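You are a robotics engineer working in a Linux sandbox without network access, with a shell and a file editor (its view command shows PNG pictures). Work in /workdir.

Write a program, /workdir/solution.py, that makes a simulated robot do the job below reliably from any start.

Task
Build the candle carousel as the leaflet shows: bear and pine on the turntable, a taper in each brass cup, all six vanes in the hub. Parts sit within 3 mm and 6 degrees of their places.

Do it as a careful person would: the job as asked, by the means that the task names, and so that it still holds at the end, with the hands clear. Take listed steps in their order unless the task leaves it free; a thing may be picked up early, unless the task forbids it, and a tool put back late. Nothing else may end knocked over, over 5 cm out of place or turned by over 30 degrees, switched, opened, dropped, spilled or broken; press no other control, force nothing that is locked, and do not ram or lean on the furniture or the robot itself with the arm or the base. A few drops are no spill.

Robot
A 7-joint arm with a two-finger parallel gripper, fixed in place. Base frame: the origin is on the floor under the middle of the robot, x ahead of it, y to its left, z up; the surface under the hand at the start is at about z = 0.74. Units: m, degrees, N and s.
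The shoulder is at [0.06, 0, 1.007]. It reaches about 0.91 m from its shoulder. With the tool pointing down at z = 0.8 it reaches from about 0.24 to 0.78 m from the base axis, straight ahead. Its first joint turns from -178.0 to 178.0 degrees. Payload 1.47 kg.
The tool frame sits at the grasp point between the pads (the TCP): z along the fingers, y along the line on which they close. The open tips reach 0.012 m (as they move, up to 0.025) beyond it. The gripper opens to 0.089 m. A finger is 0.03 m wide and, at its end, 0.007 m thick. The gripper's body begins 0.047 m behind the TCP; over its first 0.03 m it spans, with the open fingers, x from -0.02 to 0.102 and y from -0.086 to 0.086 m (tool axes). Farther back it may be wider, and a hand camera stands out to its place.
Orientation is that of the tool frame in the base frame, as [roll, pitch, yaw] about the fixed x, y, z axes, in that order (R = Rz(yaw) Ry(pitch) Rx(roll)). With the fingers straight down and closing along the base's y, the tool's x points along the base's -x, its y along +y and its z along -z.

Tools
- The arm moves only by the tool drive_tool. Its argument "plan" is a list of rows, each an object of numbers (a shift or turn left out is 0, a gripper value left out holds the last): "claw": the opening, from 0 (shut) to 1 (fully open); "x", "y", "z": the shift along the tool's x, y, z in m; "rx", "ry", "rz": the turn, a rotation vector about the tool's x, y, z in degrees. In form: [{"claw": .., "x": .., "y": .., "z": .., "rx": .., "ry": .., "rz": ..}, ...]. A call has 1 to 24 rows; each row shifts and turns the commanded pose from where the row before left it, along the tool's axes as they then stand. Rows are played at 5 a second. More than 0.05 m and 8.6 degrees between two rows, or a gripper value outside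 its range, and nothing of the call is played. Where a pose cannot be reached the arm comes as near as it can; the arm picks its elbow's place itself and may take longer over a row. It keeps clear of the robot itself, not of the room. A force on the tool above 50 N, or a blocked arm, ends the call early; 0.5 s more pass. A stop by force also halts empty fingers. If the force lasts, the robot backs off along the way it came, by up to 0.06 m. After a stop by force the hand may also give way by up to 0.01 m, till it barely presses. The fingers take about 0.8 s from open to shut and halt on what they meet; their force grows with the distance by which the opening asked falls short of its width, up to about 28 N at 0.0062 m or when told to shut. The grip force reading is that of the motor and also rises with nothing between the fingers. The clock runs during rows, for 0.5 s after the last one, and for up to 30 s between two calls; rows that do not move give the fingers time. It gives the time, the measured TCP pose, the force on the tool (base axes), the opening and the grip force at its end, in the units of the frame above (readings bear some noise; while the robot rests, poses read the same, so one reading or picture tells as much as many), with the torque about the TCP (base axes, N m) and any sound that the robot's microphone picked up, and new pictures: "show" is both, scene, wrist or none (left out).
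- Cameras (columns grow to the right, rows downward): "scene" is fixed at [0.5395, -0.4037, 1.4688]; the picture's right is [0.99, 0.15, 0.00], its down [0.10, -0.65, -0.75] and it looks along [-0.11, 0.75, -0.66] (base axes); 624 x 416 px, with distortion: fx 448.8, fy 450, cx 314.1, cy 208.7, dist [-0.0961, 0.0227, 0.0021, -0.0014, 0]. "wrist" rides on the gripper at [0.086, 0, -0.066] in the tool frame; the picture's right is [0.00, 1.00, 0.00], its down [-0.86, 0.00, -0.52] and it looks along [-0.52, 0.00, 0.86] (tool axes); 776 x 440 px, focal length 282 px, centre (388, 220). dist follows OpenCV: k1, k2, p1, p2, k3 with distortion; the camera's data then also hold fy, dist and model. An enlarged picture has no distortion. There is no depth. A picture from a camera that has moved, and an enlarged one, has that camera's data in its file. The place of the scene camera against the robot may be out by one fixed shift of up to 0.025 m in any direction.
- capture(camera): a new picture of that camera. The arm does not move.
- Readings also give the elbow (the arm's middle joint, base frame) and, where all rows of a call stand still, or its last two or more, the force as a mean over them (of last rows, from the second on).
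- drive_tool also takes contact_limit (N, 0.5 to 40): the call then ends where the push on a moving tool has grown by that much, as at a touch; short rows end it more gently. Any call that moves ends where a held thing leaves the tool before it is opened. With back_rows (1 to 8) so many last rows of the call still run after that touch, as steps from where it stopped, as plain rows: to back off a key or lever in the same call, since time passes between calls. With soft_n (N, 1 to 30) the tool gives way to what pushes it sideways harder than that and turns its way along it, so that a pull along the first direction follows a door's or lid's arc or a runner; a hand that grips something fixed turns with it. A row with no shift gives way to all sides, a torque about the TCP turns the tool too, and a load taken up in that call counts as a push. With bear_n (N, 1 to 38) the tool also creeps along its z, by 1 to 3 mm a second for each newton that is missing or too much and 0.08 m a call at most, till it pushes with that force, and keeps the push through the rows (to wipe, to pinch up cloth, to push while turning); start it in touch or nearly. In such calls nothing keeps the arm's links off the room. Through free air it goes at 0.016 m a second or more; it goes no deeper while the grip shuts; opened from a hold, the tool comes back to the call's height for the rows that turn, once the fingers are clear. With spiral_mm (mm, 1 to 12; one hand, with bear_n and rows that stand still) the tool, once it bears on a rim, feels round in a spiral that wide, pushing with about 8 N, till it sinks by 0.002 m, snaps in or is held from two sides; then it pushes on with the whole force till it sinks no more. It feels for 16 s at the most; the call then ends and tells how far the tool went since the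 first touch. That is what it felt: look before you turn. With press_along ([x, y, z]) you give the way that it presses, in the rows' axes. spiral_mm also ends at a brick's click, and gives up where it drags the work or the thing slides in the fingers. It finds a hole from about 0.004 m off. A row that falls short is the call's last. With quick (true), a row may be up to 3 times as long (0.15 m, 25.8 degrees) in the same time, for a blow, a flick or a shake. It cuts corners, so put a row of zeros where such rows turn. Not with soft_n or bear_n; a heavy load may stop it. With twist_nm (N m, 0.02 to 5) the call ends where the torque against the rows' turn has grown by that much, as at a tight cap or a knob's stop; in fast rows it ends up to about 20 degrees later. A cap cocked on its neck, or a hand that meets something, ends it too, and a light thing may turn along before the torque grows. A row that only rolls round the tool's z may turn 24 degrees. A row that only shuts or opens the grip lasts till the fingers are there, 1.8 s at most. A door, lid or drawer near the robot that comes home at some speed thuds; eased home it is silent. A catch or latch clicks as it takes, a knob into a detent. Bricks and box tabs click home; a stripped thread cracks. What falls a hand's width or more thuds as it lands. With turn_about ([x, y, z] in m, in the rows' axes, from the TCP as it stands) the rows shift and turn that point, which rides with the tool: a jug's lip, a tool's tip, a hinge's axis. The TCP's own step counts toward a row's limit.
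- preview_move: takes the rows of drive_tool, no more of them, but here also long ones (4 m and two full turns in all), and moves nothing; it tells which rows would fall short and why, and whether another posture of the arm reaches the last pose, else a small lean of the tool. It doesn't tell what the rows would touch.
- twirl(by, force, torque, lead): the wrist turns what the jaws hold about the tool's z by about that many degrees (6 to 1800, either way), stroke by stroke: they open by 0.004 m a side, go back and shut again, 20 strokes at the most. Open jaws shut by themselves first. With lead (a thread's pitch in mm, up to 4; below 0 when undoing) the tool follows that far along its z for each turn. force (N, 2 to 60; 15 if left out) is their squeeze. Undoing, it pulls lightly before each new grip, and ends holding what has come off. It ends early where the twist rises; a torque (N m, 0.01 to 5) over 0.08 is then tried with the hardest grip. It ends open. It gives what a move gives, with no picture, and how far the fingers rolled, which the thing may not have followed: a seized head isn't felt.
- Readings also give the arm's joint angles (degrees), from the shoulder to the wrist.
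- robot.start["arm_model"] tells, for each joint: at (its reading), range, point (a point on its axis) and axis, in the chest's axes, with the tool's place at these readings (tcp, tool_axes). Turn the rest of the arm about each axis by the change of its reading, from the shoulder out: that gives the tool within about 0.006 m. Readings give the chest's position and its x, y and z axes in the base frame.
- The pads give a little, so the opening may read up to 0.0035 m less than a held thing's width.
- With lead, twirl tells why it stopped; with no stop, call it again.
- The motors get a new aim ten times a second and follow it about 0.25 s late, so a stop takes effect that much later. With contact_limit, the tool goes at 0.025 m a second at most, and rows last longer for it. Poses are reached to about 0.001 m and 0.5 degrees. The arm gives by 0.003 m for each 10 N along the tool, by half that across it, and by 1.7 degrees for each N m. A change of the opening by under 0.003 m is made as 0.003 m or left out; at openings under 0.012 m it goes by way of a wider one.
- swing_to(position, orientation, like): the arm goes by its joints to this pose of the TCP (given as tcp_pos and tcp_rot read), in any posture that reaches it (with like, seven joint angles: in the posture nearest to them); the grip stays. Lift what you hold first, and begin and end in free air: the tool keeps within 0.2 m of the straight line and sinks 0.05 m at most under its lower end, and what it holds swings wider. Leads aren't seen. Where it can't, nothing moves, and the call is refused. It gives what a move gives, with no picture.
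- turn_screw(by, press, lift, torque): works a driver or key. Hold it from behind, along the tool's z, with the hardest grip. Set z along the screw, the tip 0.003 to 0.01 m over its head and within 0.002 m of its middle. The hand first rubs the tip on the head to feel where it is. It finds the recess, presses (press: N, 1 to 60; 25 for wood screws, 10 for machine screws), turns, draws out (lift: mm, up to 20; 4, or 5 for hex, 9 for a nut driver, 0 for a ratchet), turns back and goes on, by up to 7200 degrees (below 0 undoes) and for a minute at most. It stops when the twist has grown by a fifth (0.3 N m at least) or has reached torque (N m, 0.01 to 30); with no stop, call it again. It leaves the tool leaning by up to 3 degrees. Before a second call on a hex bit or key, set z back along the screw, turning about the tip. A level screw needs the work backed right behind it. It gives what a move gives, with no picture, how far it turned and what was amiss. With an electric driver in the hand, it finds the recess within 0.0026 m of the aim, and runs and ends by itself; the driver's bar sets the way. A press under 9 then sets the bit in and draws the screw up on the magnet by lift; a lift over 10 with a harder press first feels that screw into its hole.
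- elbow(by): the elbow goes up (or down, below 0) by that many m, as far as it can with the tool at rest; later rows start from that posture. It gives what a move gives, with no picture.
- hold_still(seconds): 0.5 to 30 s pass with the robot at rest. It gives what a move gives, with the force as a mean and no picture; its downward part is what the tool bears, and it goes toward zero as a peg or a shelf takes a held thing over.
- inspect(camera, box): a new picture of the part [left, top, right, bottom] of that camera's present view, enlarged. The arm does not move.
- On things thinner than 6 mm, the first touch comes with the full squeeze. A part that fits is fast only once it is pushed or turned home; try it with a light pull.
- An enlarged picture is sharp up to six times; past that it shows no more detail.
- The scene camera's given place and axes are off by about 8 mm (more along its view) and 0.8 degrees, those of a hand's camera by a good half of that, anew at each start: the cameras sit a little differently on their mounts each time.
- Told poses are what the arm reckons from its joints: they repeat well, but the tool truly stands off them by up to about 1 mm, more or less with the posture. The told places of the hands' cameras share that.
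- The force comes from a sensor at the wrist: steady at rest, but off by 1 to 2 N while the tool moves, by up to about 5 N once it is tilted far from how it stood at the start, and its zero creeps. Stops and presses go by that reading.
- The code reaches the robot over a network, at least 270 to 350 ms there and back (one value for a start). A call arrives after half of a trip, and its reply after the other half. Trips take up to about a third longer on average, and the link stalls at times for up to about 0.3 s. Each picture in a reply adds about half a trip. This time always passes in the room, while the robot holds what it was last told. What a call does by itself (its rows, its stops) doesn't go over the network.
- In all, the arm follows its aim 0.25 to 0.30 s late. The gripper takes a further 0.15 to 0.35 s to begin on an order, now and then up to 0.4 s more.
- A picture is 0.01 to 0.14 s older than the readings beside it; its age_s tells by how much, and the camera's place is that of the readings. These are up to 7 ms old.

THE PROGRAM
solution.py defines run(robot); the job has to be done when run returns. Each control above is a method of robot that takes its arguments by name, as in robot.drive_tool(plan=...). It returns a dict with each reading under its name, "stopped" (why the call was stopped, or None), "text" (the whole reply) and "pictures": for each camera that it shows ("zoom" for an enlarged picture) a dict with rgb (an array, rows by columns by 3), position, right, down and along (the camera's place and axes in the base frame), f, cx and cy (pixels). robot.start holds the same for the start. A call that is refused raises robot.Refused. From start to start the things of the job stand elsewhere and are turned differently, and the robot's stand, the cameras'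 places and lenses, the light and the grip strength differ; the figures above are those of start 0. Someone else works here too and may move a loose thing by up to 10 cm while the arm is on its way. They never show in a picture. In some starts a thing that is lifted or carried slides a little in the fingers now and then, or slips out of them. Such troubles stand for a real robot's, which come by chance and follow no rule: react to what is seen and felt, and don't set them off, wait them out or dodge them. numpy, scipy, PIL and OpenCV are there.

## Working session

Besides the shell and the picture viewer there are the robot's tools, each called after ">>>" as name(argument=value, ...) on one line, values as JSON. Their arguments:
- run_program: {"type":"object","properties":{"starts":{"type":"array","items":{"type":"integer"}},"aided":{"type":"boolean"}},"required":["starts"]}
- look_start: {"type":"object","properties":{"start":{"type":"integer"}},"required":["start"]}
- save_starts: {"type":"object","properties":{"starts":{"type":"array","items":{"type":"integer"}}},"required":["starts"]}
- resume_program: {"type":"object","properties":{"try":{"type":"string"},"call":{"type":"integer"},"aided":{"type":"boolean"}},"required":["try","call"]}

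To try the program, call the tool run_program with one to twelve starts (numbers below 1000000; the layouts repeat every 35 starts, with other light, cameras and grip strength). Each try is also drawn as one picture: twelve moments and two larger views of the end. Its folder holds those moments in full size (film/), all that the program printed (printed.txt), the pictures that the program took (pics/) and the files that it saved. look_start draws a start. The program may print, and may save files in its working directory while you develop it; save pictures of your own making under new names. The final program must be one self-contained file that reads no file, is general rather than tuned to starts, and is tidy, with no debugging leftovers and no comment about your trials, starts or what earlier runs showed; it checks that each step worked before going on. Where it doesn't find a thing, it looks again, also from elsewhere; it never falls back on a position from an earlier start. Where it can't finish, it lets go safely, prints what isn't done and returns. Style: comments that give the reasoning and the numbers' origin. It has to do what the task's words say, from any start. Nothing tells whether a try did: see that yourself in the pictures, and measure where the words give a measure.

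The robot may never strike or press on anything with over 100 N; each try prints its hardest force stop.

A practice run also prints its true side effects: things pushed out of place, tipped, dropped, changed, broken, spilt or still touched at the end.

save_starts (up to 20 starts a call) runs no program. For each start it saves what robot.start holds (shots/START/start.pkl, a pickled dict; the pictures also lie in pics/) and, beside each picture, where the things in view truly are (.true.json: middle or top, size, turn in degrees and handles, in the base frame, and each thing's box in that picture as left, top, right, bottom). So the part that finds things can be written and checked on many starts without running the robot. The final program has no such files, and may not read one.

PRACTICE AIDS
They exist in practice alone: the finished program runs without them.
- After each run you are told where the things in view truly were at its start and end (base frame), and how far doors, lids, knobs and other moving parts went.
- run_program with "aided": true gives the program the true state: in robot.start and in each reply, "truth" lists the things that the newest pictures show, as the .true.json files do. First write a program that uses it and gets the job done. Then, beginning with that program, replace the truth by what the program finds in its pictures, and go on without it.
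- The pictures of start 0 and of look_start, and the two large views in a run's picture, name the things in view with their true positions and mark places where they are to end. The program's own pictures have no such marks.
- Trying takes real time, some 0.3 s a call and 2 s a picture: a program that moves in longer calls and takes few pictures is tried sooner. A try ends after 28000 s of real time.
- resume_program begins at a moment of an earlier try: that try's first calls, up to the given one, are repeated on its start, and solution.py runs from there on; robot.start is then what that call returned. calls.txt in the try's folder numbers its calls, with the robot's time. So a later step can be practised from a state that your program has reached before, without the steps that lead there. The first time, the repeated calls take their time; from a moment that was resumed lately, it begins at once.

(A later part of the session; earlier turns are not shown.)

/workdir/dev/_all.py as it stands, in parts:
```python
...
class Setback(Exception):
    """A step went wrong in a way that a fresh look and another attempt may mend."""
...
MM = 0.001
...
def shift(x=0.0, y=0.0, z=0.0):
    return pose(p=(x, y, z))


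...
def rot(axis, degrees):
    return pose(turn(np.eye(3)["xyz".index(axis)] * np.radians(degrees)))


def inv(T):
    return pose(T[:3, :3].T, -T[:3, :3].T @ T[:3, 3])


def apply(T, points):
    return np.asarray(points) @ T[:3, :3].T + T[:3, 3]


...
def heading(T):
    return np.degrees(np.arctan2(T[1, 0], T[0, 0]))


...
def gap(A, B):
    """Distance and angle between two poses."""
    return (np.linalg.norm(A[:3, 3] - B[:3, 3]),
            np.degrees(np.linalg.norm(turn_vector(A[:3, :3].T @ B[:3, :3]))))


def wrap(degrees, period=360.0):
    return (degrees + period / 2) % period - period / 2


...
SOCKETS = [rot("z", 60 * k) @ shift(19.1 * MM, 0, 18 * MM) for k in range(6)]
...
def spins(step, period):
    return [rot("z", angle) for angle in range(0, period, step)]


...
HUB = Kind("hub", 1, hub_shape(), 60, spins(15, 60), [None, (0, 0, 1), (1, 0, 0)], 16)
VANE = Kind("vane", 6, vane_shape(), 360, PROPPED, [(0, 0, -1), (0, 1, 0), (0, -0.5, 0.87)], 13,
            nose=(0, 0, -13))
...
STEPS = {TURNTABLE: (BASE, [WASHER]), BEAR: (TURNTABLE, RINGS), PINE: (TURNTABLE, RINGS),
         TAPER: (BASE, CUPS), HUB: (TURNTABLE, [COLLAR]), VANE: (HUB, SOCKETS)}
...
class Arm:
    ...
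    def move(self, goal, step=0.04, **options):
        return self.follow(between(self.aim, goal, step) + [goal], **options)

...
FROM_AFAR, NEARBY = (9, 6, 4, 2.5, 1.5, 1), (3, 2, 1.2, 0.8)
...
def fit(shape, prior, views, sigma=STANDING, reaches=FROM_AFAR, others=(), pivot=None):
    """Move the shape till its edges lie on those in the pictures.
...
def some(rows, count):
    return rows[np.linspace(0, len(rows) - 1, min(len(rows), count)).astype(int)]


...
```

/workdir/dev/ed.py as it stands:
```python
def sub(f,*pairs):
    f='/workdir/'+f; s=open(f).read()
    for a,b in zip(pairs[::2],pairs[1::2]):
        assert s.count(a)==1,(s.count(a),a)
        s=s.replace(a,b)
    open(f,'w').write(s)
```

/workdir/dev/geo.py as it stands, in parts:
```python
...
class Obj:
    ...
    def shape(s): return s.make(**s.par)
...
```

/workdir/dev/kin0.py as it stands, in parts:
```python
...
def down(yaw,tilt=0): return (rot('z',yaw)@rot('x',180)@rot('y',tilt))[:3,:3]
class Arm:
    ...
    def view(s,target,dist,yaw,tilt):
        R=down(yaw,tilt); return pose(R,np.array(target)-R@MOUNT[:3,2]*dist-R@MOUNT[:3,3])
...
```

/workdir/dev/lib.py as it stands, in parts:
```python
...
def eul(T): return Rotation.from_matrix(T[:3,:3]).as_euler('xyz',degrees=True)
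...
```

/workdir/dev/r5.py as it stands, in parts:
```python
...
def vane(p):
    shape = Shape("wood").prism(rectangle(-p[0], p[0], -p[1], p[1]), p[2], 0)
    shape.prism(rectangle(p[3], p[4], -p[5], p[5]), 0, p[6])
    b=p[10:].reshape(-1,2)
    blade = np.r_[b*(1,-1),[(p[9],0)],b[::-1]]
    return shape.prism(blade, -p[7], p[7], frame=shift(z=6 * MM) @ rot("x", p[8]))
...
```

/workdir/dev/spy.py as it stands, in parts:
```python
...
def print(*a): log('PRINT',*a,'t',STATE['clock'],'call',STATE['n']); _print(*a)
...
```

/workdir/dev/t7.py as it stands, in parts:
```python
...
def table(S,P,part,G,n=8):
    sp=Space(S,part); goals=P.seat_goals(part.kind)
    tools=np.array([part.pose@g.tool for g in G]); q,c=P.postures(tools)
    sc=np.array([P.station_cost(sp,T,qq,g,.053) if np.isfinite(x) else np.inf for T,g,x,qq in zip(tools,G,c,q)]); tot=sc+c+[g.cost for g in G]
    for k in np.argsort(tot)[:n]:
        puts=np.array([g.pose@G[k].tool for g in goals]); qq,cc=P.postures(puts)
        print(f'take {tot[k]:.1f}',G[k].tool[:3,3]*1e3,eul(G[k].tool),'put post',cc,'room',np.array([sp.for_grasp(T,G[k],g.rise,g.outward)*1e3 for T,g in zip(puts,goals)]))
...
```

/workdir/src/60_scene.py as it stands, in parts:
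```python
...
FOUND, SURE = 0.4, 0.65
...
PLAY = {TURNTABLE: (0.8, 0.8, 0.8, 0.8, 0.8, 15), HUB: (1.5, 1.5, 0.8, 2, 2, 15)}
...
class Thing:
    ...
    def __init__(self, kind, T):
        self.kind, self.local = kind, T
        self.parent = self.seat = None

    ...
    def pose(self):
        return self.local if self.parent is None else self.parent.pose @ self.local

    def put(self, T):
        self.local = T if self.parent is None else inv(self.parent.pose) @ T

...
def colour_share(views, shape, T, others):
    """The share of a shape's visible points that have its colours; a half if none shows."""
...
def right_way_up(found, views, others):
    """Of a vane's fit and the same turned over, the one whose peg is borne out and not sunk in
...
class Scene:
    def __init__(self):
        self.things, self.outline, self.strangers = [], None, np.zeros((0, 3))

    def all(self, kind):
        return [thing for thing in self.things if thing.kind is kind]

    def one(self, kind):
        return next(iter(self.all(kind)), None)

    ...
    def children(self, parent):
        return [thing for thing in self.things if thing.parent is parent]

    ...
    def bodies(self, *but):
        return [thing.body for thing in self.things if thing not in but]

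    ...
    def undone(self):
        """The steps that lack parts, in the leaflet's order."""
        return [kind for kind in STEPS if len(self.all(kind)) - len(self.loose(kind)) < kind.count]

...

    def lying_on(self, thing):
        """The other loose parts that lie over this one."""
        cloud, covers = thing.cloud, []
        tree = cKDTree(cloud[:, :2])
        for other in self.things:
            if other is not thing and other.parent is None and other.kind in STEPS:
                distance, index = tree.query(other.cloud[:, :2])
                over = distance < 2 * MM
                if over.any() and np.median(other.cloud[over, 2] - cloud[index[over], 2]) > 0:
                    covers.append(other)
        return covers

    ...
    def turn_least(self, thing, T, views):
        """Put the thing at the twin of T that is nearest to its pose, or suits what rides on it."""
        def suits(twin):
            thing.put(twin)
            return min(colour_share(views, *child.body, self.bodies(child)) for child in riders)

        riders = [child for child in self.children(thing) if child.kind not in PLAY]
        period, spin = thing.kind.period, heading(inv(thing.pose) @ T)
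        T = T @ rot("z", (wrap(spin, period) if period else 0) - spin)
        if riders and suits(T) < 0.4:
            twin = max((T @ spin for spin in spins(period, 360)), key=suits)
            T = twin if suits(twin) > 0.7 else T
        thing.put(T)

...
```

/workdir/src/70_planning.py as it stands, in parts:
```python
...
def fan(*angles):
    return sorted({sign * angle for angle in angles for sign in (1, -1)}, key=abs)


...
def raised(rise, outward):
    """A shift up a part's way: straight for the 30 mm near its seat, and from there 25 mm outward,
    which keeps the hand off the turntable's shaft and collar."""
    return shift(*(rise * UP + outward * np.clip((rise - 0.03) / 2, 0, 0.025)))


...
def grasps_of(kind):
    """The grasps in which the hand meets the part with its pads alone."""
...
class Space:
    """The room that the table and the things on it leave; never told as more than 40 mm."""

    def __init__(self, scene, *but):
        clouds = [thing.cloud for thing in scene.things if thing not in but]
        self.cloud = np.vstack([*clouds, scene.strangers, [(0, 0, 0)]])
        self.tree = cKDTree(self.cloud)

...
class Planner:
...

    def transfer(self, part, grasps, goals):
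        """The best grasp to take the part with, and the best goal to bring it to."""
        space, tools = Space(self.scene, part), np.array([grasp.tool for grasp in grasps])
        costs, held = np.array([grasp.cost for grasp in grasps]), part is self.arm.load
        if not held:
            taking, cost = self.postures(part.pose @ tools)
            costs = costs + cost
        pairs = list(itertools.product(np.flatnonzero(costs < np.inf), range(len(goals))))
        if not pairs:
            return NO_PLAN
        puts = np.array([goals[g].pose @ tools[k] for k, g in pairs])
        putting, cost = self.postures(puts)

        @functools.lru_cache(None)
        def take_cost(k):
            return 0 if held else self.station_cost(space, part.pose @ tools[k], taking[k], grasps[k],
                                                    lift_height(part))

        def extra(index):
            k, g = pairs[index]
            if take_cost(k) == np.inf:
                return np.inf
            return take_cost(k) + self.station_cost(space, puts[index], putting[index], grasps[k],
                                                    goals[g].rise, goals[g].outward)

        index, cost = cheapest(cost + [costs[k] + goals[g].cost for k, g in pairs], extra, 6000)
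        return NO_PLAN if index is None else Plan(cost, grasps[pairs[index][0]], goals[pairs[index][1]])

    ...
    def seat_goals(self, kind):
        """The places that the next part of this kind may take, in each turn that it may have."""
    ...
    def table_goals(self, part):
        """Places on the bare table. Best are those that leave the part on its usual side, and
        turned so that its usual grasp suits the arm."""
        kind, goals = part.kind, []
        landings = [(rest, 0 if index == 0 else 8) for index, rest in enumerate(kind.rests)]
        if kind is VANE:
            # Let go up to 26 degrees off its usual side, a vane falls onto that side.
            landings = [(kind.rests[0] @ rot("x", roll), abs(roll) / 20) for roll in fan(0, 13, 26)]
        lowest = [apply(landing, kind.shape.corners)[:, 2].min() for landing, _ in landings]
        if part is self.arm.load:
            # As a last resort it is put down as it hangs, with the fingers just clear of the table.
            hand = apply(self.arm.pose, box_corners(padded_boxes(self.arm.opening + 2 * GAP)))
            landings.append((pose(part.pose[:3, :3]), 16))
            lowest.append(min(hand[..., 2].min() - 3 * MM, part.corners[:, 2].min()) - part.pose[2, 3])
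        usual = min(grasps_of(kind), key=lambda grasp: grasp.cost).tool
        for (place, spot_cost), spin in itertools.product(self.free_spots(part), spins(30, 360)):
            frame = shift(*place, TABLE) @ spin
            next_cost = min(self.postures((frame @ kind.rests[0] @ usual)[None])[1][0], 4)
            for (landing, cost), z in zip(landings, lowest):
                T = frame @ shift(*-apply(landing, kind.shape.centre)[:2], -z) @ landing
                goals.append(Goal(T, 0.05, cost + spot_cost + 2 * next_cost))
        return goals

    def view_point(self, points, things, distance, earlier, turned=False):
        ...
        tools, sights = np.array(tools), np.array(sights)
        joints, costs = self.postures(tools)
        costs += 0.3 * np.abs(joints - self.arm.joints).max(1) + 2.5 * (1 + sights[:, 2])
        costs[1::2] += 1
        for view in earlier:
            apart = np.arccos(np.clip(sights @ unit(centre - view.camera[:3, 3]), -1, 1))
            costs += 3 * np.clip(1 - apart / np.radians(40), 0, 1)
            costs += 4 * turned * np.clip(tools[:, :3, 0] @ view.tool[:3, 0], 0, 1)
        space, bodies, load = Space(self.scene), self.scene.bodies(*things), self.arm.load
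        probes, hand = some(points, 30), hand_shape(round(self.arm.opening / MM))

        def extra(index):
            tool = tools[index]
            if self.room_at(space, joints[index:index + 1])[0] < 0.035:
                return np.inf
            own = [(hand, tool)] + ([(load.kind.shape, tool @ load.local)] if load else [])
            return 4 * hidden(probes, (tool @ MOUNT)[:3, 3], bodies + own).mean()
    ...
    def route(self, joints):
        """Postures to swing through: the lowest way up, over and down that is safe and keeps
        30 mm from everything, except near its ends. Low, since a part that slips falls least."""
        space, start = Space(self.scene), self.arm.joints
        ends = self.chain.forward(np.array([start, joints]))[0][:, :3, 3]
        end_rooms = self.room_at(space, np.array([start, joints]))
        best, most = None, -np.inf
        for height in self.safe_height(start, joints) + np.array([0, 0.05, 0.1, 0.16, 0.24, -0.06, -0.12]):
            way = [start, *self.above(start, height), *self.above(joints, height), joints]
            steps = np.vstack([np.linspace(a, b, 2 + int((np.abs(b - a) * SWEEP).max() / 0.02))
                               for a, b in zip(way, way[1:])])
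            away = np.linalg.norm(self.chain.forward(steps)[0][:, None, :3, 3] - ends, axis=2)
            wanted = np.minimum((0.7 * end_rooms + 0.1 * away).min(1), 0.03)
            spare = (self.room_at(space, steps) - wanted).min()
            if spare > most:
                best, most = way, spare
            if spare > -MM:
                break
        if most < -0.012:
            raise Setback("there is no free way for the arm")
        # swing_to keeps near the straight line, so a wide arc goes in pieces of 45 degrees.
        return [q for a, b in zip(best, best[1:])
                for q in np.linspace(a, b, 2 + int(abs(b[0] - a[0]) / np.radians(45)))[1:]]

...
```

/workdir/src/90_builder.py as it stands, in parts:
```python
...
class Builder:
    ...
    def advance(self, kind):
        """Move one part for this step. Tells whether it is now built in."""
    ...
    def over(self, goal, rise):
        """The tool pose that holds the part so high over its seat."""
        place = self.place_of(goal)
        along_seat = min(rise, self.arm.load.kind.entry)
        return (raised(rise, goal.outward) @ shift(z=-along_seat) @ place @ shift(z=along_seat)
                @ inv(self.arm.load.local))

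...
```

```bash
cd /workdir && cat src/80_lookout.py src/90_builder.py
```

```text
# ---------------------------------------------------------------------------
# Looking about with the hand camera
# ---------------------------------------------------------------------------

# The survey goes out and back, high enough to pass over the leaflet. For each sweep: the
# camera's distance from the shoulder, the tilt of the fingers, and the azimuths.
SURVEY_HEIGHT = 1.19
SWEEPS = ((0.57, 15, (100, 60, 25, -10, -50)), (0.72, 35, (-35, 0, 30, 60, 95)))
# Spreads of a held part's pose about the TCP, in tool axes. The pads centre and square it, so
# it can only be off, or slide, within their plane.
IN_HAND, SLID = (0.8, 0.4, 0.8, 1, 3, 1), (6, 1, 6, 5, 15, 5)


class Lookout:
    def __init__(self, robot, planner):
        self.robot, self.planner, self.arm, self.scene = robot, planner, planner.arm, planner.scene
        self.lens, self.surveys, self.gauge_views = Lens(), 0, []
        self.first = View(robot.start["pictures"]["wrist"], self.arm.opening, self.lens)
        self.expected_hold = None

    def picture(self, points=None):
        """A picture of the whole view, or enlarged about the points (sharp up to six times)."""
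        size = self.first.size
        low, high = 0 * size, size
        if points is not None:
            pixels = self.first.project(apply(self.first.tool @ inv(self.arm.pose), points))[0]
            low, high = np.clip([pixels.min(0), pixels.max(0)], 0, size)
        half = size / 2 * np.clip(1.2 * ((high - low) / size).max(), 1 / 6, 1)
        middle = np.clip((low + high) / 2, half, size - half)
        box = np.r_[middle - half, middle + half].round().astype(int).tolist()
        reply = self.robot.inspect(camera="wrist", box=box)
        view = View(reply["pictures"]["zoom"], self.arm.opening, self.lens)
        self.arm.correct(view.tool)
        if self.arm.load:
            view.own.append(self.arm.load.body)
        return view

    def close_ups(self, things, count, distance, earlier=(), watch=False, turned=False):
        """Add pictures of the things from new sides; with watch, a whole view goes with each."""
        views, points = list(earlier), np.vstack([thing.cloud for thing in things])
        for _ in range(count):
            self.planner.travel(*self.planner.view_point(points, things, distance, views, turned))
            if watch:
                views.append(self.picture())
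                self.watch(views[-1])
            views.append(self.picture(points))
        return views

    def watch(self, view):
        """Make sure that nothing in a whole view has been moved."""
        for thing in self.scene.things:
            if (thing.parent is None and self.scene.left_its_place(thing, view)
                    and (thing.kind is LEAFLET or self.scene.refit(thing, [view]).support < FOUND)):
                raise Setback(f"a {thing.kind.name} is no longer where it was")

    def overview(self):
        """Pictures of the whole table, each time from other places, and the carousel in them."""
        views, space = [], Space(self.scene)
        for reach, tilt, azimuths in SWEEPS:
            for azimuth in np.add(azimuths, (0, -12, 8)[self.surveys % 3]):
                tool = pointing_down(0, tilt)
                tool = (shift(*self.planner.chain.shoulder[:2], SURVEY_HEIGHT) @ rot("z", azimuth)
                        @ shift(*((reach, 0, 0) - (tool @ MOUNT)[:3, 3])) @ tool)
                joints, room = self.planner.chain.inverse(tool)
                if room[0] > 1 and self.planner.room_at(space, joints)[0] > 0.035:
                    self.planner.travel(tool, joints[0])
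                    views.append(self.picture())
        self.surveys += 1
        if not views:
            raise Setback("there is no place to look from")
        if not self.gauge_views:
            self.lens.learn_hue(views)
            self.scene.outline = whole_table(views).table_outline()
        if not self.scene.find_base(whole_table(views)):
            raise Setback("the base is not to be seen")
        if self.gauge_views:
            self.audit()
        else:
            self.calibrate(views)
        return views

    def calibrate(self, distant):
        """Find the camera's true seat from the base, which is large and of known size."""
        base = self.scene.one(BASE)
        if not self.scene.all(LEAFLET):
            self.scene.search(LEAFLET, whole_table(distant), USUAL)
        # What else stands on the table is not known yet, so the hand keeps above the turntable's top.
        around = np.mgrid[-0.3:0.3:0.02, -0.3:0.3:0.02].reshape(2, -1).T
        self.scene.strangers = level(base.centre[:2] + around, TABLE + 0.13)
        near = self.close_ups([base], 4, 0.28, turned=True)
        for _ in range(2):
            base.put(calibrate(self.lens, BASE.shape, base.pose, near + distant))
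            found = best_fit(BASE, base.pose, near, [])
            base.put(found.pose)
        if found.support < 0.5:
            self.lens.correction = np.eye(4)
            self.scene.things.remove(base)
            raise Setback("the pictures of the base do not agree")
        self.gauge_views = near

    def calibrate_near(self):
        """From afar, a shift of the camera looks like a turn; close looks tell them apart."""
        base = self.scene.one(BASE)
        near = self.close_ups([base], 3, 0.13, turned=True)
        poses = [base.pose, fit(BASE.shape, base.pose, near, others=self.scene.bodies(base)).pose]
        # The earlier pictures only count if the base has not been moved since.
        views = near + self.gauge_views * bool(gap(*poses)[0] < 1.5 * MM)
        base.put(calibrate(self.lens, BASE.shape, poses[1], views, self.scene.bodies(base), NEARBY))

    def survey(self):
        """Find everything anew; what does not show from above is searched for from close by."""
        scene, first, top = self.scene, not self.gauge_views, whole_table(self.overview())
        scene.take_stock(top)
        scene.find_strangers(top)
        if first:
            self.calibrate_near()
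        for points, things in scene.hiding_places():
            if not scene.missing():
                break
            views = []
            for _ in range(3):
                self.planner.travel(*self.planner.view_point(points, things, 0.28, views))
                views.append(self.picture(np.vstack([points + step for step in level(circle(0.05, 4), 0)])))
            scene.search_all(TopView(views, points.mean(0), 0.2), (USUAL, ON_WOOD, FALLEN))
            scene.find_strangers(top)

    def study(self, thing):
        """Measure a thing and its neighbours from close by; gives the pictures."""
        scene, views = self.scene, self.close_ups([thing], 2, 0.19, watch=True)
        found = scene.refit(thing, views)
        if found.support < SURE:
            views = self.close_ups([thing], 1, 0.19, views)
            found = scene.refit(thing, views)
        if thing.parent and (found.support < FOUND or not thing.sits_in(thing.parent, thing.seat)):
            scene.loosen(thing)
        if not thing.parent and found.support < SURE:
            found = scene.reconsider(thing, found, TopView(views, thing.centre, 0.13))
        if found.support < FOUND:
            raise Setback(f"the {thing.kind.name} is not where it was")
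        for other in scene.things:
            if (other is not thing and not other.parent and other.kind is not LEAFLET
                    and np.linalg.norm(other.centre - thing.centre) < other.kind.shape.radius + 0.08):
                scene.refit(other, views)
        scene.adopt()
        return views

    def confirm(self, thing, views):
        """Refit the thing. The newest picture must bear it out; earlier ones only add depth."""
        self.scene.refit(thing, views)
        newest = fit(thing.kind.shape, thing.pose, views[-1:], UNMOVED, NEARBY[2:], self.scene.bodies(thing))
        if newest.support < FOUND and len(views) > 1:
            del views[:-1]
            newest = self.scene.refit(thing, views)
        return newest.support > FOUND

    def check_hold(self, view):
        """Measure how the part sits in the fingers."""
        part, tool, others = self.arm.load, self.arm.pose, self.scene.bodies()
        shape, expected = part.kind.shape, tool @ self.expected_hold
        del view.own[1:]
        found = fit(shape, expected, [view], IN_HAND, NEARBY, others, tool)
        distance, angle = gap(tool, found.pose @ inv(self.expected_hold))
        if found.support < SURE or distance > 1.5 * MM or angle > 3:
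            slid = max((fit(shape, tool @ rot("y", pivoted) @ self.expected_hold, [view], SLID, FROM_AFAR,
                            others, tool) for pivoted in fan(0, 12, 24)), key=merit)
            # With more freedom a fit always gains a little, so it has to gain clearly.
            if slid.support > found.support + 0.15:
                found, self.expected_hold = slid, inv(tool) @ slid.pose
        if found.support < FOUND - 0.1:
            self.arm.wait()
            raise Setback(f"the {part.kind.name} does not sit in the fingers as it should")
        part.put(found.pose)
        view.own.append(part.body)

    def find_carousel(self):
        """Find the carousel again from above it, with a part in the hand."""
        base, view = self.scene.one(BASE), self.picture()
        self.check_hold(view)
        if self.scene.refit(base, [view]).support < 0.5:
            self.scene.find_base(TopView([view], base.centre, 0.25))
            if self.scene.refit(base, [view]).support < 0.5:
                self.overview()
                return
        for thing in self.scene.family(base):
            if thing.kind in PLAY:
                self.scene.refit(thing, [view])

    def audit(self):
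        """Look at the carousel from three sides; a part that is not in its seat is loose again."""
        base, *parts = self.scene.family(self.scene.one(BASE))
        views = self.close_ups([base, *parts], 3, 0.33)
        if self.scene.refit(base, views).support < FOUND:
            raise Setback("the base is not where it was")
        for part in parts:
            if part.parent and (self.scene.refit(part, views).support < FOUND
                                or not part.sits_in(part.parent, part.seat)):
                self.study(part)


def whole_table(views):
    """A top view of all that the arm can reach in front of it and to its sides."""
    return TopView(views, (0.4, 0.1), 0.95)


# ---------------------------------------------------------------------------
# Building
# ---------------------------------------------------------------------------

# The force reading is off by 1 to 2 N on the move, so a touch counts from twice that.
TOUCH = 4
# Where to try (mm, along and across the camera's line of sight) if a part lands on its seat's
# rim: the tightest fit, a figure's, has 1.3 mm of play, and a picture tells least along its sight.
TRIES = ((0, 0), (0, 0), (1.3, 0), (-1.3, 0), (0, 1.3), (0, -1.3))
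# Thirteen parts, some taken twice, and room for mishaps; so many in a row end the work.
ROUNDS, PATIENCE = 60, 8


class Builder:
    def __init__(self, robot):
        self.arm, self.scene = Arm(robot), Scene()
        self.planner = Planner(self.arm, self.scene)
        self.lookout = Lookout(robot, self.planner)

    def build(self):
        """Work through the leaflet; after any setback, look at everything anew."""
        known, setbacks = False, 0
        for _ in range(ROUNDS):
            try:
                if self.arm.load:
                    self.deliver(to_seat=False)
                if not known:
                    self.rise()
                    self.lookout.survey()
                    known = True
                if self.scene.undone():
                    setbacks *= not self.advance(self.scene.undone()[0])
                    continue
                self.lookout.audit()
                if not self.scene.undone():
                    return
            except Setback as setback:
                print(f"Setback: {setback}.")
                known, setbacks = False, setbacks + 1
                if setbacks == PATIENCE:
                    return

    def rise(self):
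        """Lift the empty hand to the survey's height, in the upright posture that plans count on."""
        arm, chain = self.arm, self.arm.chain
        if not self.scene.things:
            arm.move(shift(z=max(0, 1.1 - arm.aim[2, 3])) @ arm.aim)
        azimuth = self.planner.bearing(arm.pose[:3, 3])[0]
        tool = (shift(*chain.shoulder[:2], 1.1) @ rot("z", azimuth) @ shift(0.45)
                @ pointing_down(np.clip(-np.degrees(arm.joints[6]), -120, 120)))
        if self.scene.things:
            self.planner.travel(tool)
        else:
            arm.swing(tool, chain.inverse(tool)[0][0])
        # Nearly shut, the fingers hide the least of the picture.
        arm.grip(0.02)

    def advance(self, kind):
        """Move one part for this step. Tells whether it is now built in."""
        part = self.choose(kind)
        views = self.lookout.study(part)
        if not part.parent:
            plan = self.planner.plan(part, to_seat=part.kind is kind)
            if plan.grasp is None:
                raise Setback(f"there is no way to take the {part.kind.name}")
            self.take(part, plan.grasp, views)
            self.deliver(to_seat=part.kind is kind)
        return part.parent is not None

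    def choose(self, kind):
        """The part of this kind that is easiest to take, or else another that is in its way."""
        parts = self.scene.loose(kind)
        if not parts:
            raise Setback(f"no loose {kind.name} is to be seen")
        free = [part for part in parts if not self.scene.lying_on(part)]
        costs = [self.planner.plan(part).cost for part in free]
        if min(costs, default=np.inf) < np.inf:
            return free[np.argmin(costs)]
        others = [other for step in STEPS for other in self.scene.loose(step) if other is not parts[0]]
        tree = cKDTree(parts[0].cloud)
        near = [other for other in others if tree.query(other.cloud)[0].min() < 0.04]
        return next(iter(self.scene.lying_on(parts[0]) + near + parts))

    def take(self, part, grasp, views):
        arm, name, planned = self.arm, part.kind.name, part.pose @ grasp.tool
        arm.grip(opened(grasp))
        self.planner.travel(hover_over(planned))
        views.append(self.lookout.picture(part.corners))
        if not self.lookout.confirm(part, views) or gap(planned, part.pose @ grasp.tool)[0] > 6 * MM:
            raise Setback(f"the {name} is not where it was")
        tool = part.pose @ grasp.tool
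        arm.move(tool @ shift(z=-STANDOFF))
        arm.move(tool, 5 * MM, contact_limit=1.5 * TOUCH)
        miss = (inv(arm.pose) @ tool)[:3, 3]
        if np.linalg.norm(miss) > 2.5 * MM:
            self.give_up(tool, f"something was in the way to the {name}")
        arm.grip(0)
        if not 0.55 * grasp.width < arm.opening < grasp.width + 2.5 * MM:
            arm.grip(max(opened(grasp), arm.opening + GAP))
            self.give_up(tool, f"the fingers did not shut on the {name}")
        flat = part.kind is VANE and grasp.width > 9 * MM and arm.opening < 8.5 * MM
        hold = shift(miss[0], 0, miss[2]) @ inv(squared(grasp.tool) if flat else grasp.tool)
        gripped, lift = arm.aim, lift_height(part)
        self.scene.things.remove(part)
        part.parent, part.local, arm.load, self.lookout.expected_hold = arm, hold, part, hold
        if arm.move(shift(z=lift) @ gripped, 5 * MM, contact_limit=2.5 * TOUCH):
            arm.move(gripped, 3 * MM, contact_limit=TOUCH)
            self.let_go()
            self.planner.shunned.append(tool)
            raise Setback(f"the {name} is caught on something")
        self.lookout.check_hold(self.lookout.picture(part.corners))

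    def give_up(self, tool, reason):
        """Draw the open hand back from a grasp, and prefer another one next time."""
        self.planner.shunned.append(tool)
        self.draw_back(tool)
        raise Setback(reason)

    def draw_back(self, tool):
        self.arm.follow([*between(self.arm.aim, tool @ shift(z=-STANDOFF), 8 * MM), hover_over(tool)])

    def let_go(self):
        part, self.arm.load = self.arm.load, None
        part.attach(None)
        self.scene.things.append(part)
        self.arm.grip(self.arm.opening + 2 * GAP)
        self.draw_back(self.arm.aim)

    def deliver(self, to_seat):
        """Bring the held part to a seat, planning anew whenever that has moved; else put it down."""
        part = self.arm.load
        for attempt in range(6):
            goal = self.planner.plan(part, to_seat and attempt < 5).goal
            if goal is None:
                raise Setback(f"there is no place for the {part.kind.name}")
            if goal.home is None:
                return self.put_down(goal)
            if self.approach(goal):
                return self.insert(goal)

    def put_down(self, goal):
        arm, part = self.arm, self.arm.load
        self.planner.travel(shift(z=goal.rise) @ goal.pose @ inv(part.local))
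        arm.move(shift(z=-MM) @ goal.pose @ inv(part.local), 2.5 * MM, contact_limit=TOUCH)
        self.let_go()
        # It now falls onto the side that is nearest to how it was held, keeping its heading.
        rest = max(part.kind.rests, key=lambda T: T[2, :3] @ part.pose[2, :3])
        rest = rot("z", heading(part.pose @ inv(rest))) @ rest
        part.put(shift(*(part.centre - apply(rest, part.kind.shape.centre))[:2], TABLE) @ rest)

    def place_of(self, goal):
        """The goal's pose as its parent now stands."""
        return goal.home[0].pose @ goal.home[1] @ goal.spin

    def over(self, goal, rise):
        """The tool pose that holds the part so high over its seat."""
        place = self.place_of(goal)
        along_seat = min(rise, self.arm.load.kind.entry)
        return (raised(rise, goal.outward) @ shift(z=-along_seat) @ place @ shift(z=along_seat)
                @ inv(self.arm.load.local))

    def aim_at(self, goal, views):
        """Look at the part and its seat together. Tells whether both are still as planned."""
        part, parent = self.arm.load, goal.home[0]
        around = np.linalg.norm(parent.cloud - goal.pose[:3, 3], axis=1) < part.kind.shape.radius + 0.045
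        views.append(self.lookout.picture(np.r_[part.corners, parent.cloud[around]]))
        before = self.over(goal, 0)
        self.lookout.check_hold(views[-1])
        return self.lookout.confirm(parent, views) and nearly(before, self.over(goal, 0))

    def approach(self, goal):
        """Come down over the seat in stages, with a look at each: someone may move the carousel.
        Tells whether the part now hangs just over its seat."""
        arm, low = self.arm, self.arm.load.kind.entry + 0.01
        rises = np.linspace(goal.rise, low, 2 + int((goal.rise - low) / 0.07))
        rises = rises[arm.chain.inverse([self.over(goal, rise) for rise in rises])[1] > 1]
        if not len(rises):
            return False
        planned, high, views = self.over(goal, 0), self.over(goal, rises[0]), []
        self.planner.travel(high)
        self.lookout.find_carousel()
        if not (nearly(planned, self.over(goal, 0)) and nearly(high, arm.pose)):
            return False
        for rise in rises:
            blocked = rise < rises[0] and arm.move(self.over(goal, rise), 5 * MM, contact_limit=TOUCH)
            if blocked or not self.aim_at(goal, views):
                arm.move(high, 0.02)
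                self.lookout.find_carousel()
                return False
        return True

    def insert(self, goal):
        """Lower the part into its seat by touch, let go, and see that it sits there."""
        arm, part, (parent, seat) = self.arm, self.arm.load, goal.home
        entry, sight = part.kind.entry, rot("z", heading(arm.pose))
        for along, across in TRIES:
            aside = shift(*apply(sight, (along * MM, across * MM, 0)))
            arm.settle(aside @ self.over(goal, entry + 3 * MM))
            # Rows of 1.5 mm go at 7.5 mm/s; a stop comes 0.25 s late, which adds about 6 N.
            down = (self.over(goal, -MM) - self.over(goal, entry + 3 * MM))[:3, 3]
            arm.move(shift(*down) @ arm.aim, 1.5 * MM, contact_limit=TOUCH)
            # On the rim, the part would stand 5.7 mm high at the least.
            if (inv(self.place_of(goal)) @ part.pose)[2, 3] < 2.8 * MM:
                break
            arm.move(self.over(goal, entry + 0.01), 4 * MM)
            if not self.aim_at(goal, []):
                arm.move(self.over(goal, min(goal.rise, entry + 0.06)), 0.01)
                raise Setback(f"the seat of the {part.kind.name} has moved")
        else:
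            self.planner.shunned.append(self.over(goal, 0))
            raise Setback(f"the {part.kind.name} does not go into its seat")
        place = self.place_of(goal)
        self.let_go()
        part.put(place)
        part.attach(parent, seat)
        views = [self.lookout.picture(np.r_[part.corners, apply(place, level(circle(0.045, 8), 0))])]
        self.scene.refit(parent, views)
        if self.scene.refit(part, views).support < 0.55 or not part.sits_in(parent, seat):
            self.lookout.study(part)

    def finish(self):
        """Leave the hand empty and clear of everything, and tell what is not done."""
        for step in (self.lower_load, self.rise):
            try:
                step()
            except Setback as setback:
                print(f"Setback: {setback}.")
        undone = [kind.name for kind in self.scene.undone()]
        print(f"Not built in: {', '.join(undone)}." if undone else "The carousel is built.")

    def lower_load(self):
        """Put a part that is still held on the table, or at least lower it onto what is below."""
        try:
            if self.arm.load:
                self.deliver(to_seat=False)
        finally:
            if self.arm.load:
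                drop = self.arm.load.corners[:, 2].min() - TABLE
                self.arm.move(shift(z=-drop) @ self.arm.aim, 3 * MM, contact_limit=TOUCH)
                self.let_go()


def nearly(A, B):
    """Whether a tool pose is so near to another that the room planned for it still holds."""
    return bool(np.all(np.less(gap(A, B), (8 * MM, 8))))


def run(robot):
    builder = Builder(robot)
    builder.build()
    builder.finish()
```

```bash
cd /workdir && cat dev/spy.py dev/build.sh dev/lg.sh dev/ed.py dev/ov.py dev/t6.py dev/lib.py
```

```text
# ---- development logging ----
import pickle, traceback, time, sys
np.set_printoptions(precision=1,suppress=True,linewidth=200)
LOG=open('log.txt','w',buffering=1); STATE=dict(n=0,clock=0,truth=[],shots=[],depth=0)
def log(*a): LOG.write(' '.join(str(x) for x in a)+'\n')
def eul(T): return Rotation.from_matrix(T[:3,:3]).as_euler('xyz',degrees=True)
def ps(T): return f"{(T[:3,3]*1e3).round(1).tolist()} {eul(T).round(1).tolist()}"
TN={'vane':'carousel vane','candle block':'block','vane holder':'holder'}
def versus(kind,T):
    c=apply(T,kind.shape.centre if kind is not TAPER else (0,0,.0425)); t=[t for t in STATE['truth'] if TN.get(kind.name,kind.name) in t['name']]
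    if not t: return ''
    t=min(t,key=lambda t:np.linalg.norm(c-t['centre']))
    return f"TRUTH d{(c-t['centre'])*1e3} yaw {wrap(heading(T)-t['yaw'],kind.period or 1):.0f} tilt {lean(T):.0f}/{t['tilt']}"
class Spy:
    def __init__(s,robot): s.robot=robot; s.start=robot.start; s.Refused=robot.Refused
    def __getattr__(s,name):
        def call(**kw):
            STATE['n']+=1; n=STATE['n']
            try: r=getattr(s.robot,name)(**kw)
            except s.Refused as e:
                log(f'      #{n} {name} REFUSED {e}'); raise
            if r.get('truth'): STATE['truth']=r['truth']
            if 'tcp_pos' in r:
                STATE['clock']=r['clock']
                log(f"      #{n} {name[:5]} t{r['clock']} n{len(kw.get('plan',[]))} {r['tcp_pos']} {r['tcp_rot']} w{r['width']} F{r['wrist_force']} q{[round(x) for x in r['joint angles']]} {r['text'][:r['text'].find('clock')][:200]!r}"+(f" SOUND {r['text'][r['text'].find('sound'):][:80]!r}" if 'sound' in r['text'] else ''))
            else: log(f"      #{n} {name} {kw.get('box')}")
            return r
        return call
def trace(cls,name,before=None,after=None):
    f=getattr(cls,name)
    def g(self,*a,**k):
        t0=time.process_time(); x=before(self,*a,**k) if before else None
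        r=f(self,*a,**k)
        if after: after(self,r,x,time.process_time()-t0,*a,**k)
        return r
    setattr(cls,name,g)
def dump(): pickle.dump(STATE['shots'],open('shots.pkl','wb'))
def snapshot(self,v,x,dt,*a,**k):
    L=self.arm.load
    STATE['shots'].append(dict(n=STATE['n'],tool=v.tool,opening=self.arm.opening,lens=self.lens.correction,hue=self.lens.table_hue,told=v.told,f=v.f,centre=v.centre,outline=self.scene.outline,strangers=self.scene.strangers,
        things=[(t.kind.name,t.pose,t.parent is not None) for t in self.scene.things],load=L and (L.kind.name,L.local,self.expected_hold),truth=STATE['truth'],joints=self.arm.joints))
trace(Lookout,'picture',after=snapshot)
def refitted(self,F,T0,dt,thing,views):
    log(f"    refit {thing.kind.name} s{F.support:.2f} seen{F.seen:.1f}/{len(views)} moved {(F.pose-T0)[:3,3]*1e3} {gap(F.pose,T0)[1]:.1f}deg",
        f"misfit {thing.misfit(thing.parent.pose@thing.seat)[0]*1e3:.1f}mm {thing.misfit(thing.parent.pose@thing.seat)[1]:.1f}deg" if thing.parent else '',versus(thing.kind,F.pose),f'{dt:.1f}s')
trace(Scene,'refit',lambda s,t,v:t.pose,refitted)
trace(Scene,'reconsider',after=lambda s,F,x,dt,t,f,top:log(f"  reconsider {t.kind.name} {f.support:.2f}->{F.support:.2f} {versus(t.kind,F.pose)} {dt:.0f}s"))
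trace(Scene,'search',lambda s,*a:len(s.things),lambda s,r,n,dt,kind,top,e:log(f"    search {kind.name} effort{e} +{len(s.things)-n} {dt:.0f}s",[ps(t.pose) for t in s.things[n:]]))
def held(self,r,x,dt,view):
    L=self.arm.load; F=fit(L.kind.shape,L.pose,[type('V',(View,),{'__init__':lambda s:s.__dict__.update(view.__dict__,own=view.own[:1])})()],reaches=(),others=self.scene.bodies())
    D=L.local@inv(x); log(f"    hold {L.kind.name} s{F.support:.2f} seen{F.seen:.2f} vs expected {ps(D)} {'SLID' if x is not self.expected_hold else ''} {versus(L.kind,L.pose)}")
trace(Lookout,'check_hold',lambda s,v:s.expected_hold,held)
def planned(self,P,x,dt,part,*a,**k):
    log(f"    plan {part.kind.name} cost {P.cost:.1f} {dt:.1f}s",*(() if P.grasp is None else (f"grasp {ps(P.grasp.tool)} w{P.grasp.width*1e3:.1f}",'seat' if P.goal.home else 'TABLE',ps(P.goal.pose))))
trace(Planner,'plan',after=planned)
trace(Lookout,'calibrate',after=lambda s,r,x,dt,v:log('  calibrated',ps(s.lens.correction),s.scene.one(BASE) and versus(BASE,s.scene.one(BASE).pose)))
trace(Lookout,'calibrate_near',after=lambda s,r,x,dt:log('  calibrated near',ps(s.lens.correction)))
trace(Lookout,'survey',lambda s:log('SURVEY t',STATE['clock']),lambda s,r,x,dt:(dump(),log(f'  surveyed {dt:.0f}s missing',[k.name for k in s.scene.missing()],'strangers',len(s.scene.strangers)//10)))
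trace(Lookout,'audit',lambda s:log('  AUDIT'))
trace(Lookout,'find_carousel',lambda s:log('  find_carousel'))
trace(Lookout,'study',lambda s,t:log('  study',t.kind.name,ps(t.pose)))
trace(Builder,'advance',lambda s,k:log('STEP',k.name,'t',STATE['clock'],'call',STATE['n']),lambda s,r,x,dt,k:(dump(),log('  built' if r else '  NOT built',f'{dt:.0f}s cpu')))
for _n in ('take','approach','insert','put_down'): trace(Builder,_n,lambda s,*a,_n=_n:log('  '+_n))
def went(self,r,x,dt,goal,step=0,**k):
    if step==1.5*MM: log(f"  lowered: touched {r} short {(self.pose-goal)[:3,3]*1e3}")
trace(Arm,'move',after=went)
trace(Arm,'settle',after=lambda s,r,x,dt,g:log(f"    settled {(s.pose-g)[:3,3]*1e3} {gap(s.pose,g)[1]:.1f}deg"))
_print=print
def print(*a): log('PRINT',*a,'t',STATE['clock'],'call',STATE['n']); _print(*a)
_run=run
def run(robot):
    try: _run(Spy(robot))
    except Exception: log(traceback.format_exc()); _print('CRASH',traceback.format_exc()[-300:])
    dump()
#!/bin/sh
# dev/build.sh [extra files...]  -> solution.py (no argument: final)
cd /workdir; cat src/*.py "$@" > solution.py; python3 -m py_compile solution.py && wc -l solution.py
#!/bin/sh
# lg.sh run from_regex to_regex : condensed log
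grep -v '^      #' /workdir/runs/$1/log.txt | sed -n "/${2:-.}/,/${3:-ZZZZ}/p" | sed -e 's/  */ /g' -e 's/\[ /[/g' -e 's/ 0\.[0-9]s$//' -e 's/-0\.0\([],]\)/0\1/g' -e 's/\.0\([],]\)/\1/g' -e 's/vs expected//' -e 's/TRUTH/T/' -e 's/, /,/g' | cut -c1-${W:-150}
def sub(f,*pairs):
    f='/workdir/'+f; s=open(f).read()
    for a,b in zip(pairs[::2],pairs[1::2]):
        assert s.count(a)==1,(s.count(a),a)
        s=s.replace(a,b)
    open(f,'w').write(s)
# ov.py run cols n1 n2 ... -> v.jpg overlay of the program's model on its pictures
from lib import *
K={k.name:k for k in KINDS}
def shots(run):
    A=pickle.load(open(f'/workdir/runs/{run}/shots.pkl','rb')); files=sorted(glob.glob(f'/workdir/runs/{run}/pics/*_zoom.png'),key=lambda f:int(os.path.basename(f).split('_')[0]))
    for s,f in zip(A[::-1],files[::-1]): s['file']=f
    return {s['n']:s for s in A}
def view_of(run,s):
    lens=Lens(); lens.correction=s['lens']; lens.table_hue=s['hue']; T=s['told']
    rgb=cv2.imread(s['file'])[:,:,::-1].copy()
    return View(dict(rgb=rgb,f=s['f'],cx=s['centre'][0]+.5,cy=s['centre'][1]+.5,right=T[:3,0],down=T[:3,1],along=T[:3,2],position=T[:3,3]),s['opening'],lens)
def scene_of(s):
    S=Scene(); S.things=[Thing(K[n],T) for n,T,_ in s['things']]; S.outline=s['outline']; S.strangers=s['strangers']; return S
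if __name__=='__main__':
    run=sys.argv[1]; A=shots(run); ims=[]; cols=int(sys.argv[2])
    for n in sys.argv[3:]:
        raw=n.endswith('r'); s=A[int(n.strip('r'))]; v=view_of(run,s); B=scene_of(s).bodies()
        if s['load']: B.append((K[s['load'][0]].shape,v.tool@s['load'][2]))
        im=v.rgb[:,:,::-1].copy()
        if not raw:
            for b in B: overlay(v,[b],im,[x for x in B if x is not b])
        ims.append(im if cols<=2 else cv2.resize(im,None,fx=2/cols,fy=2/cols,interpolation=cv2.INTER_AREA))
    mont(ims,cols,'v.jpg')
# offline planner test: scenes from truth files
from lib import *
class FakeRobot:
    def __init__(s,start): s.start=start
def from_truth(s):
    tr={}
    for f in glob.glob(f'/workdir/shots/{s}/pics/*.true.json'):
        d=json.load(open(f))
        for t in (d if isinstance(d,list) else d['things']): tr[t['name'],tuple(t['centre'])]=t
    S=Scene()
    for k in KINDS:
        for t in tr.values():
            if NAMES[k.name] not in t['name'] or (k is TAPER and 'block' in t['name']): continue
            R=rot('z',t['yaw'])
            if k is VANE:
                if abs(t['tilt']-5)<=1: R=R@rot('y',5)
                elif abs(t['tilt']-33)<=1: R=R@pose(k.rests[0][:3,:3]); R=rot('z',t['yaw']-heading(R))@R
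                else: continue
            c=k.shape.centre if k is not TAPER else np.array((0,0,.0425))
            T=shift(*(t['centre']-apply(R,c)))@R
            if k is LEAFLET: T[2,3]=TABLE
            S.things.append(Thing(k,T))
    S.outline=ConvexHull(np.vstack([t.corners[:,:2] for t in S.things])).equations
    return S
if __name__=='__main__':
  for s in map(int,sys.argv[1:]):
    st=pickle.load(open(f'/workdir/shots/{s}/start.pkl','rb')); st.setdefault('stopped',None)
    arm=Arm(FakeRobot(st)); S=from_truth(s); P=Planner(arm,S); out=[]; t0=time.time()
    b=S.one(BASE)
    for kind in STEPS:
        for part in S.loose(kind):
            if not S.open_seats(kind): continue
            t1=time.time(); p=P.plan(part)
            if p.grasp is None: out.append(f'{kind.name[:3]}:NONE'); g=P.seat_goals(kind)[0]
            else:
                g=p.goal; tool=part.pose@p.grasp.tool
                out.append(f"{kind.name[:3]}:{p.cost:.1f}{'' if g.home else 'R'}/{180-lean(tool):.0f}°"+(f'[{time.time()-t1:.0f}s]' if time.time()-t1>4 else ''))
                if not g.home: g=P.seat_goals(kind)[0]
            part.put(g.pose); part.attach(*g.home)
    print(s,f'base r{P.bearing(b.centre)[1]:.2f}',' '.join(out),f'{time.time()-t0:.0f}s',flush=True)
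import glob,os
_src=''.join(open(f).read() for f in sorted(glob.glob('/workdir/src/*.py')))
open('/workdir/dev/_all.py','w').write(_src)
exec(compile(_src,'/workdir/dev/_all.py','exec'))
import pickle,time,sys,json
sys.path.insert(0,'/workdir/dev')
from show import mont
np.set_printoptions(precision=1,suppress=True,linewidth=170)
def overlay(v,bodies,im=None,others=()):
    im=v.rgb[:,:,::-1].copy() if im is None else im
    for sh,T in bodies:
        e=Edges(sh,T,v,0.001,others)
        if e.count:
            for p,s in zip(e.pixels,e.outline): cv2.circle(im,(int(p[0]*16),int(p[1]*16)),12,(255,0,255) if s else (255,255,0),-1,cv2.LINE_AA,4)
    return im
def eul(T): return Rotation.from_matrix(T[:3,:3]).as_euler('xyz',degrees=True)
NAMES={'base':'base','turntable':'turntable','bear':'bear','pine':'pine','taper':'taper','hub':'hub','vane':'carousel vane','candle block':'block','vane holder':'holder','leaflet':'leaflet'}
def versus(kind,T,tr):
    P=apply(T,kind.shape.corners); c=apply(T,kind.shape.centre if kind is not LEAFLET else (0,0,.133))
    t=[t for t in tr if NAMES[kind.name] in t['name']]
    if not t: return 'no truth'
    t=min(t,key=lambda t:np.linalg.norm(c[:2]-t['centre'][:2]))
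    return f"d{(c-t['centre'])*1e3} yaw {wrap(heading(T)-t['yaw'],kind.period or 1):.0f} tilt {lean(T):.0f}/{t['tilt']}"
```

```bash
cd /workdir/dev && cat > /tmp/e.py <<'EOF'
from ed import sub
sub('src/60_scene.py',
'''        """Put the thing at the twin of T that is nearest to its pose, or suits what rides on it."""
        def suits(twin):
            thing.put(twin)
            return min(colour_share(views, *child.body, self.bodies(child)) for child in riders)

        riders = [child for child in self.children(thing) if child.kind not in PLAY]
        period, spin = thing.kind.period, heading(inv(thing.pose) @ T)
        T = T @ rot("z", (wrap(spin, period) if period else 0) - spin)
        if riders and suits(T) < 0.4:
''','''        """Put the thing at the twin of T that is nearest to its pose. The hub may have spun on by
        whole sockets, which its vanes tell."""
        def suits(twin):
            thing.put(twin)
            return min(colour_share(views, *vane.body, self.bodies(vane)) for vane in vanes)

        vanes = [child for child in self.children(thing) if child.kind is VANE]
        period, spin = thing.kind.period, heading(inv(thing.pose) @ T)
        T = T @ rot("z", (wrap(spin, period) if period else 0) - spin)
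        if vanes and suits(T) < 0.4:
''',
'''    def lying_on(self, thing):''','''    def swept(self):
        """Points all over the disc in which the vanes on the hub may spin."""
        vanes = [some(vane.cloud, 150) for vane in self.all(VANE) if vane.parent][:1]
        return [apply(vane_hub @ spin @ inv(vane_hub), cloud) for cloud in vanes for spin in spins(10, 360)
                for vane_hub in [self.one(HUB).pose]]

    def lying_on(self, thing):''')
sub('src/60_scene.py','''        vanes = [some(vane.cloud, 150) for vane in self.all(VANE) if vane.parent][:1]
        return [apply(vane_hub @ spin @ inv(vane_hub), cloud) for cloud in vanes for spin in spins(10, 360)
                for vane_hub in [self.one(HUB).pose]]
''','''        return [apply(hub.pose @ spin @ SOCKETS[0], some(VANE.shape.cloud, 100))
                for hub in self.all(HUB) if self.children(hub) for spin in spins(10, 360)]
''')
sub('src/70_planning.py',
'''    def __init__(self, scene, *but):
        clouds = [thing.cloud for thing in scene.things if thing not in but]
        self.cloud = np.vstack([*clouds, scene.strangers, [(0, 0, 0)]])
''','''    def __init__(self, scene, *but, swept=False):
        clouds = [thing.cloud for thing in scene.things if thing not in but] + scene.swept() * swept
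        self.cloud = np.vstack([*clouds, scene.strangers, [(0, 0, 0)]])
''',
'space, bodies, load = Space(self.scene), self.scene.bodies(*things), self.arm.load',
'space, bodies, load = Space(self.scene, swept=True), self.scene.bodies(*things), self.arm.load',
'space, start = Space(self.scene), self.arm.joints','space, start = Space(self.scene, swept=True), self.arm.joints',
'''    def transfer(self, part, grasps, goals):
        """The best grasp to take the part with, and the best goal to bring it to."""
        space, tools = Space(self.scene, part), np.array([grasp.tool for grasp in grasps])
        costs, held = np.array([grasp.cost for grasp in grasps]), part is self.arm.load
''','''    def transfer(self, part, grasps, goals, held=False):
        """The best grasp to take the part with, and the best goal to bring it to. For a part that
        is held, or thought of as held, only the goal's side counts."""
        space, tools = Space(self.scene, part), np.array([grasp.tool for grasp in grasps])
        costs, held = np.array([grasp.cost for grasp in grasps]), held or part is self.arm.load
''',
'''        kind, goals = part.kind, []
        landings = [(rest, 0 if index == 0 else 8) for index, rest in enumerate(kind.rests)]
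        if kind is VANE:
            # Let go up to 26 degrees off its usual side, a vane falls onto that side.
            landings = [(kind.rests[0] @ rot("x", roll), abs(roll) / 20) for roll in fan(0, 13, 26)]
''','''        kind, goals = part.kind, []
        # Let go up to 26 degrees off a side, a vane falls onto that side.
        landings = [(rest @ rot("x", roll), 8 * index + abs(roll) / 20) for index, rest in enumerate(kind.rests)
                    for roll in (fan(0, 13, 26) if kind is VANE else [0])]
''',
'''            landings.append((pose(part.pose[:3, :3]), 16))''','''            landings.append((pose(part.pose[:3, :3]), 24))''',
'''        usual = min(grasps_of(kind), key=lambda grasp: grasp.cost).tool
''','''        firm = [grasp for grasp in grasps_of(kind) if grasp.firm]
        usual = (self.transfer(part, firm, self.seat_goals(kind), held=True).grasp or firm[0]).tool
''',
'''        """Places on the bare table. Best are those that leave the part on its usual side, and
        turned so that its usual grasp suits the arm."""''',
'''        """Places on the bare table. Best are those that leave the part on its usual side, and
        turned so that the arm can take it there with the grasp that suits its seat."""''')
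sub('src/80_lookout.py',
'''# Spreads of a held part's pose about the TCP, in tool axes. The pads centre and square it, so
# it can only be off, or slide, within their plane.
IN_HAND, SLID = (0.8, 0.4, 0.8, 1, 3, 1), (6, 1, 6, 5, 15, 5)''',
'''# Spreads of a held part's pose about the TCP: level, across the pads and down. The pads centre and
# square it and its weight may draw it down; only a knock shifts it in other ways.
IN_HAND, KNOCKED = (0.6, 0.4, 3, 1, 3, 1), (6, 1, 6, 5, 15, 5)''',
'''        shape, expected = part.kind.shape, tool @ self.expected_hold
        del view.own[1:]
        found = fit(shape, expected, [view], IN_HAND, NEARBY, others, tool)
        distance, angle = gap(tool, found.pose @ inv(self.expected_hold))
        if found.support < SURE or distance > 1.5 * MM or angle > 3:
            slid = max((fit(shape, tool @ rot("y", pivoted) @ self.expected_hold, [view], SLID, FROM_AFAR,
                            others, tool) for pivoted in fan(0, 12, 24)), key=merit)
            # With more freedom a fit always gains a little, so it has to gain clearly.
            if slid.support > found.support + 0.15:
                found, self.expected_hold = slid, inv(tool) @ slid.pose
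        if found.support < FOUND - 0.1:
''','''        shape, expected = part.kind.shape, tool @ self.expected_hold
        plumb = tool @ rot("y", np.degrees(np.arctan2(-tool[2, 0], -tool[2, 2])))
        del view.own[1:]
        found = max((fit(shape, shift(*sag * MM * plumb[:3, 2]) @ expected, [view], IN_HAND, NEARBY, others,
                         plumb) for sag in (0, 3, 6)), key=merit)
        if found.support < FOUND:
            knocked = max((fit(shape, tool @ rot("y", pivoted) @ self.expected_hold, [view], KNOCKED,
                               FROM_AFAR, others, plumb) for pivoted in fan(0, 12, 24)), key=merit)
            # With more freedom a fit always gains a little, so it has to gain clearly.
            if knocked.support > found.support + 0.2:
                found, self.expected_hold = knocked, inv(tool) @ knocked.pose
        if found.support < FOUND / 2:
''',
'''        views, space = [], Space(self.scene)
''','''        views, space = [], Space(self.scene, swept=True)
''',
'''        if found.support < FOUND:
            raise Setback(f"the {thing.kind.name} is not where it was")
''','''        if found.support < FOUND:
            raise Setback(f"the {thing.kind.name} is not where it was")
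        if thing.kind is VANE and not thing.parent:
            thing.put(right_way_up(found, views, scene.bodies(thing)).pose)
''')
sub('src/90_builder.py',
'''            down = (self.over(goal, -MM) - self.over''','''            down = (self.over(goal, -2 * MM) - self.over''',
'''                arm.move(self.over(goal, min(goal.rise, entry + 0.06)), 0.01)
''','''                arm.move(raised(0.03, goal.outward) @ arm.aim, 0.01)
''',
'''        known, setbacks = False, 0
        for _ in range(ROUNDS):
            try:
''','''        known, idle = False, 0
        for _ in range(ROUNDS):
            idle += 1
            if idle > PATIENCE:
                return
            try:
''',
'''                    setbacks *= not self.advance(self.scene.undone()[0])
''','''                    idle *= not self.advance(self.scene.undone()[0])
''',
'''                known, setbacks = False, setbacks + 1
                if setbacks == PATIENCE:
                    return
''','''                known = False
''',
'''# Thirteen parts, some taken twice, and room for mishaps; so many in a row end the work.
ROUNDS, PATIENCE = 60, 8''','''# Thirteen parts, some taken twice, and room for mishaps; so many rounds in vain end the work.
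ROUNDS, PATIENCE = 60, 12''')
EOF
python3 /tmp/e.py && sed -i 's/raised(0.03, goal.outward) @ arm.aim/shift(z=0.02) @ arm.aim/' ../src/90_builder.py && cat > t8.py <<'EOF'
# potential energy of a vane against its roll
from lib import *
sh=VANE.shape; print(sh.mass_centre*1e3)
for roll in range(-180,180,10):
    best=min((( (lambda T:(apply(T,sh.mass_centre)[2]-apply(T,sh.corners)[:,2].min())*1e3)(rot('y',p)@rot('x',roll)),p) for p in np.arange(-25,25,.5)))
    print(roll,'%.1f'%best[0],best[1],end=' | ')
print()
for k in STEPS: print(k.name,[eul(r).round().tolist() for r in k.rests],len(grasps_of(k)))
EOF
python3 t8.py
```

```text
Traceback (most recent call last):
  File "/tmp/e.py", line 1, in <module>
    from ed import sub
ModuleNotFoundError: No module named 'ed'
python3.13: can't open file '/workdir/dev/t8.py': [Errno 2] No such file or directory
```

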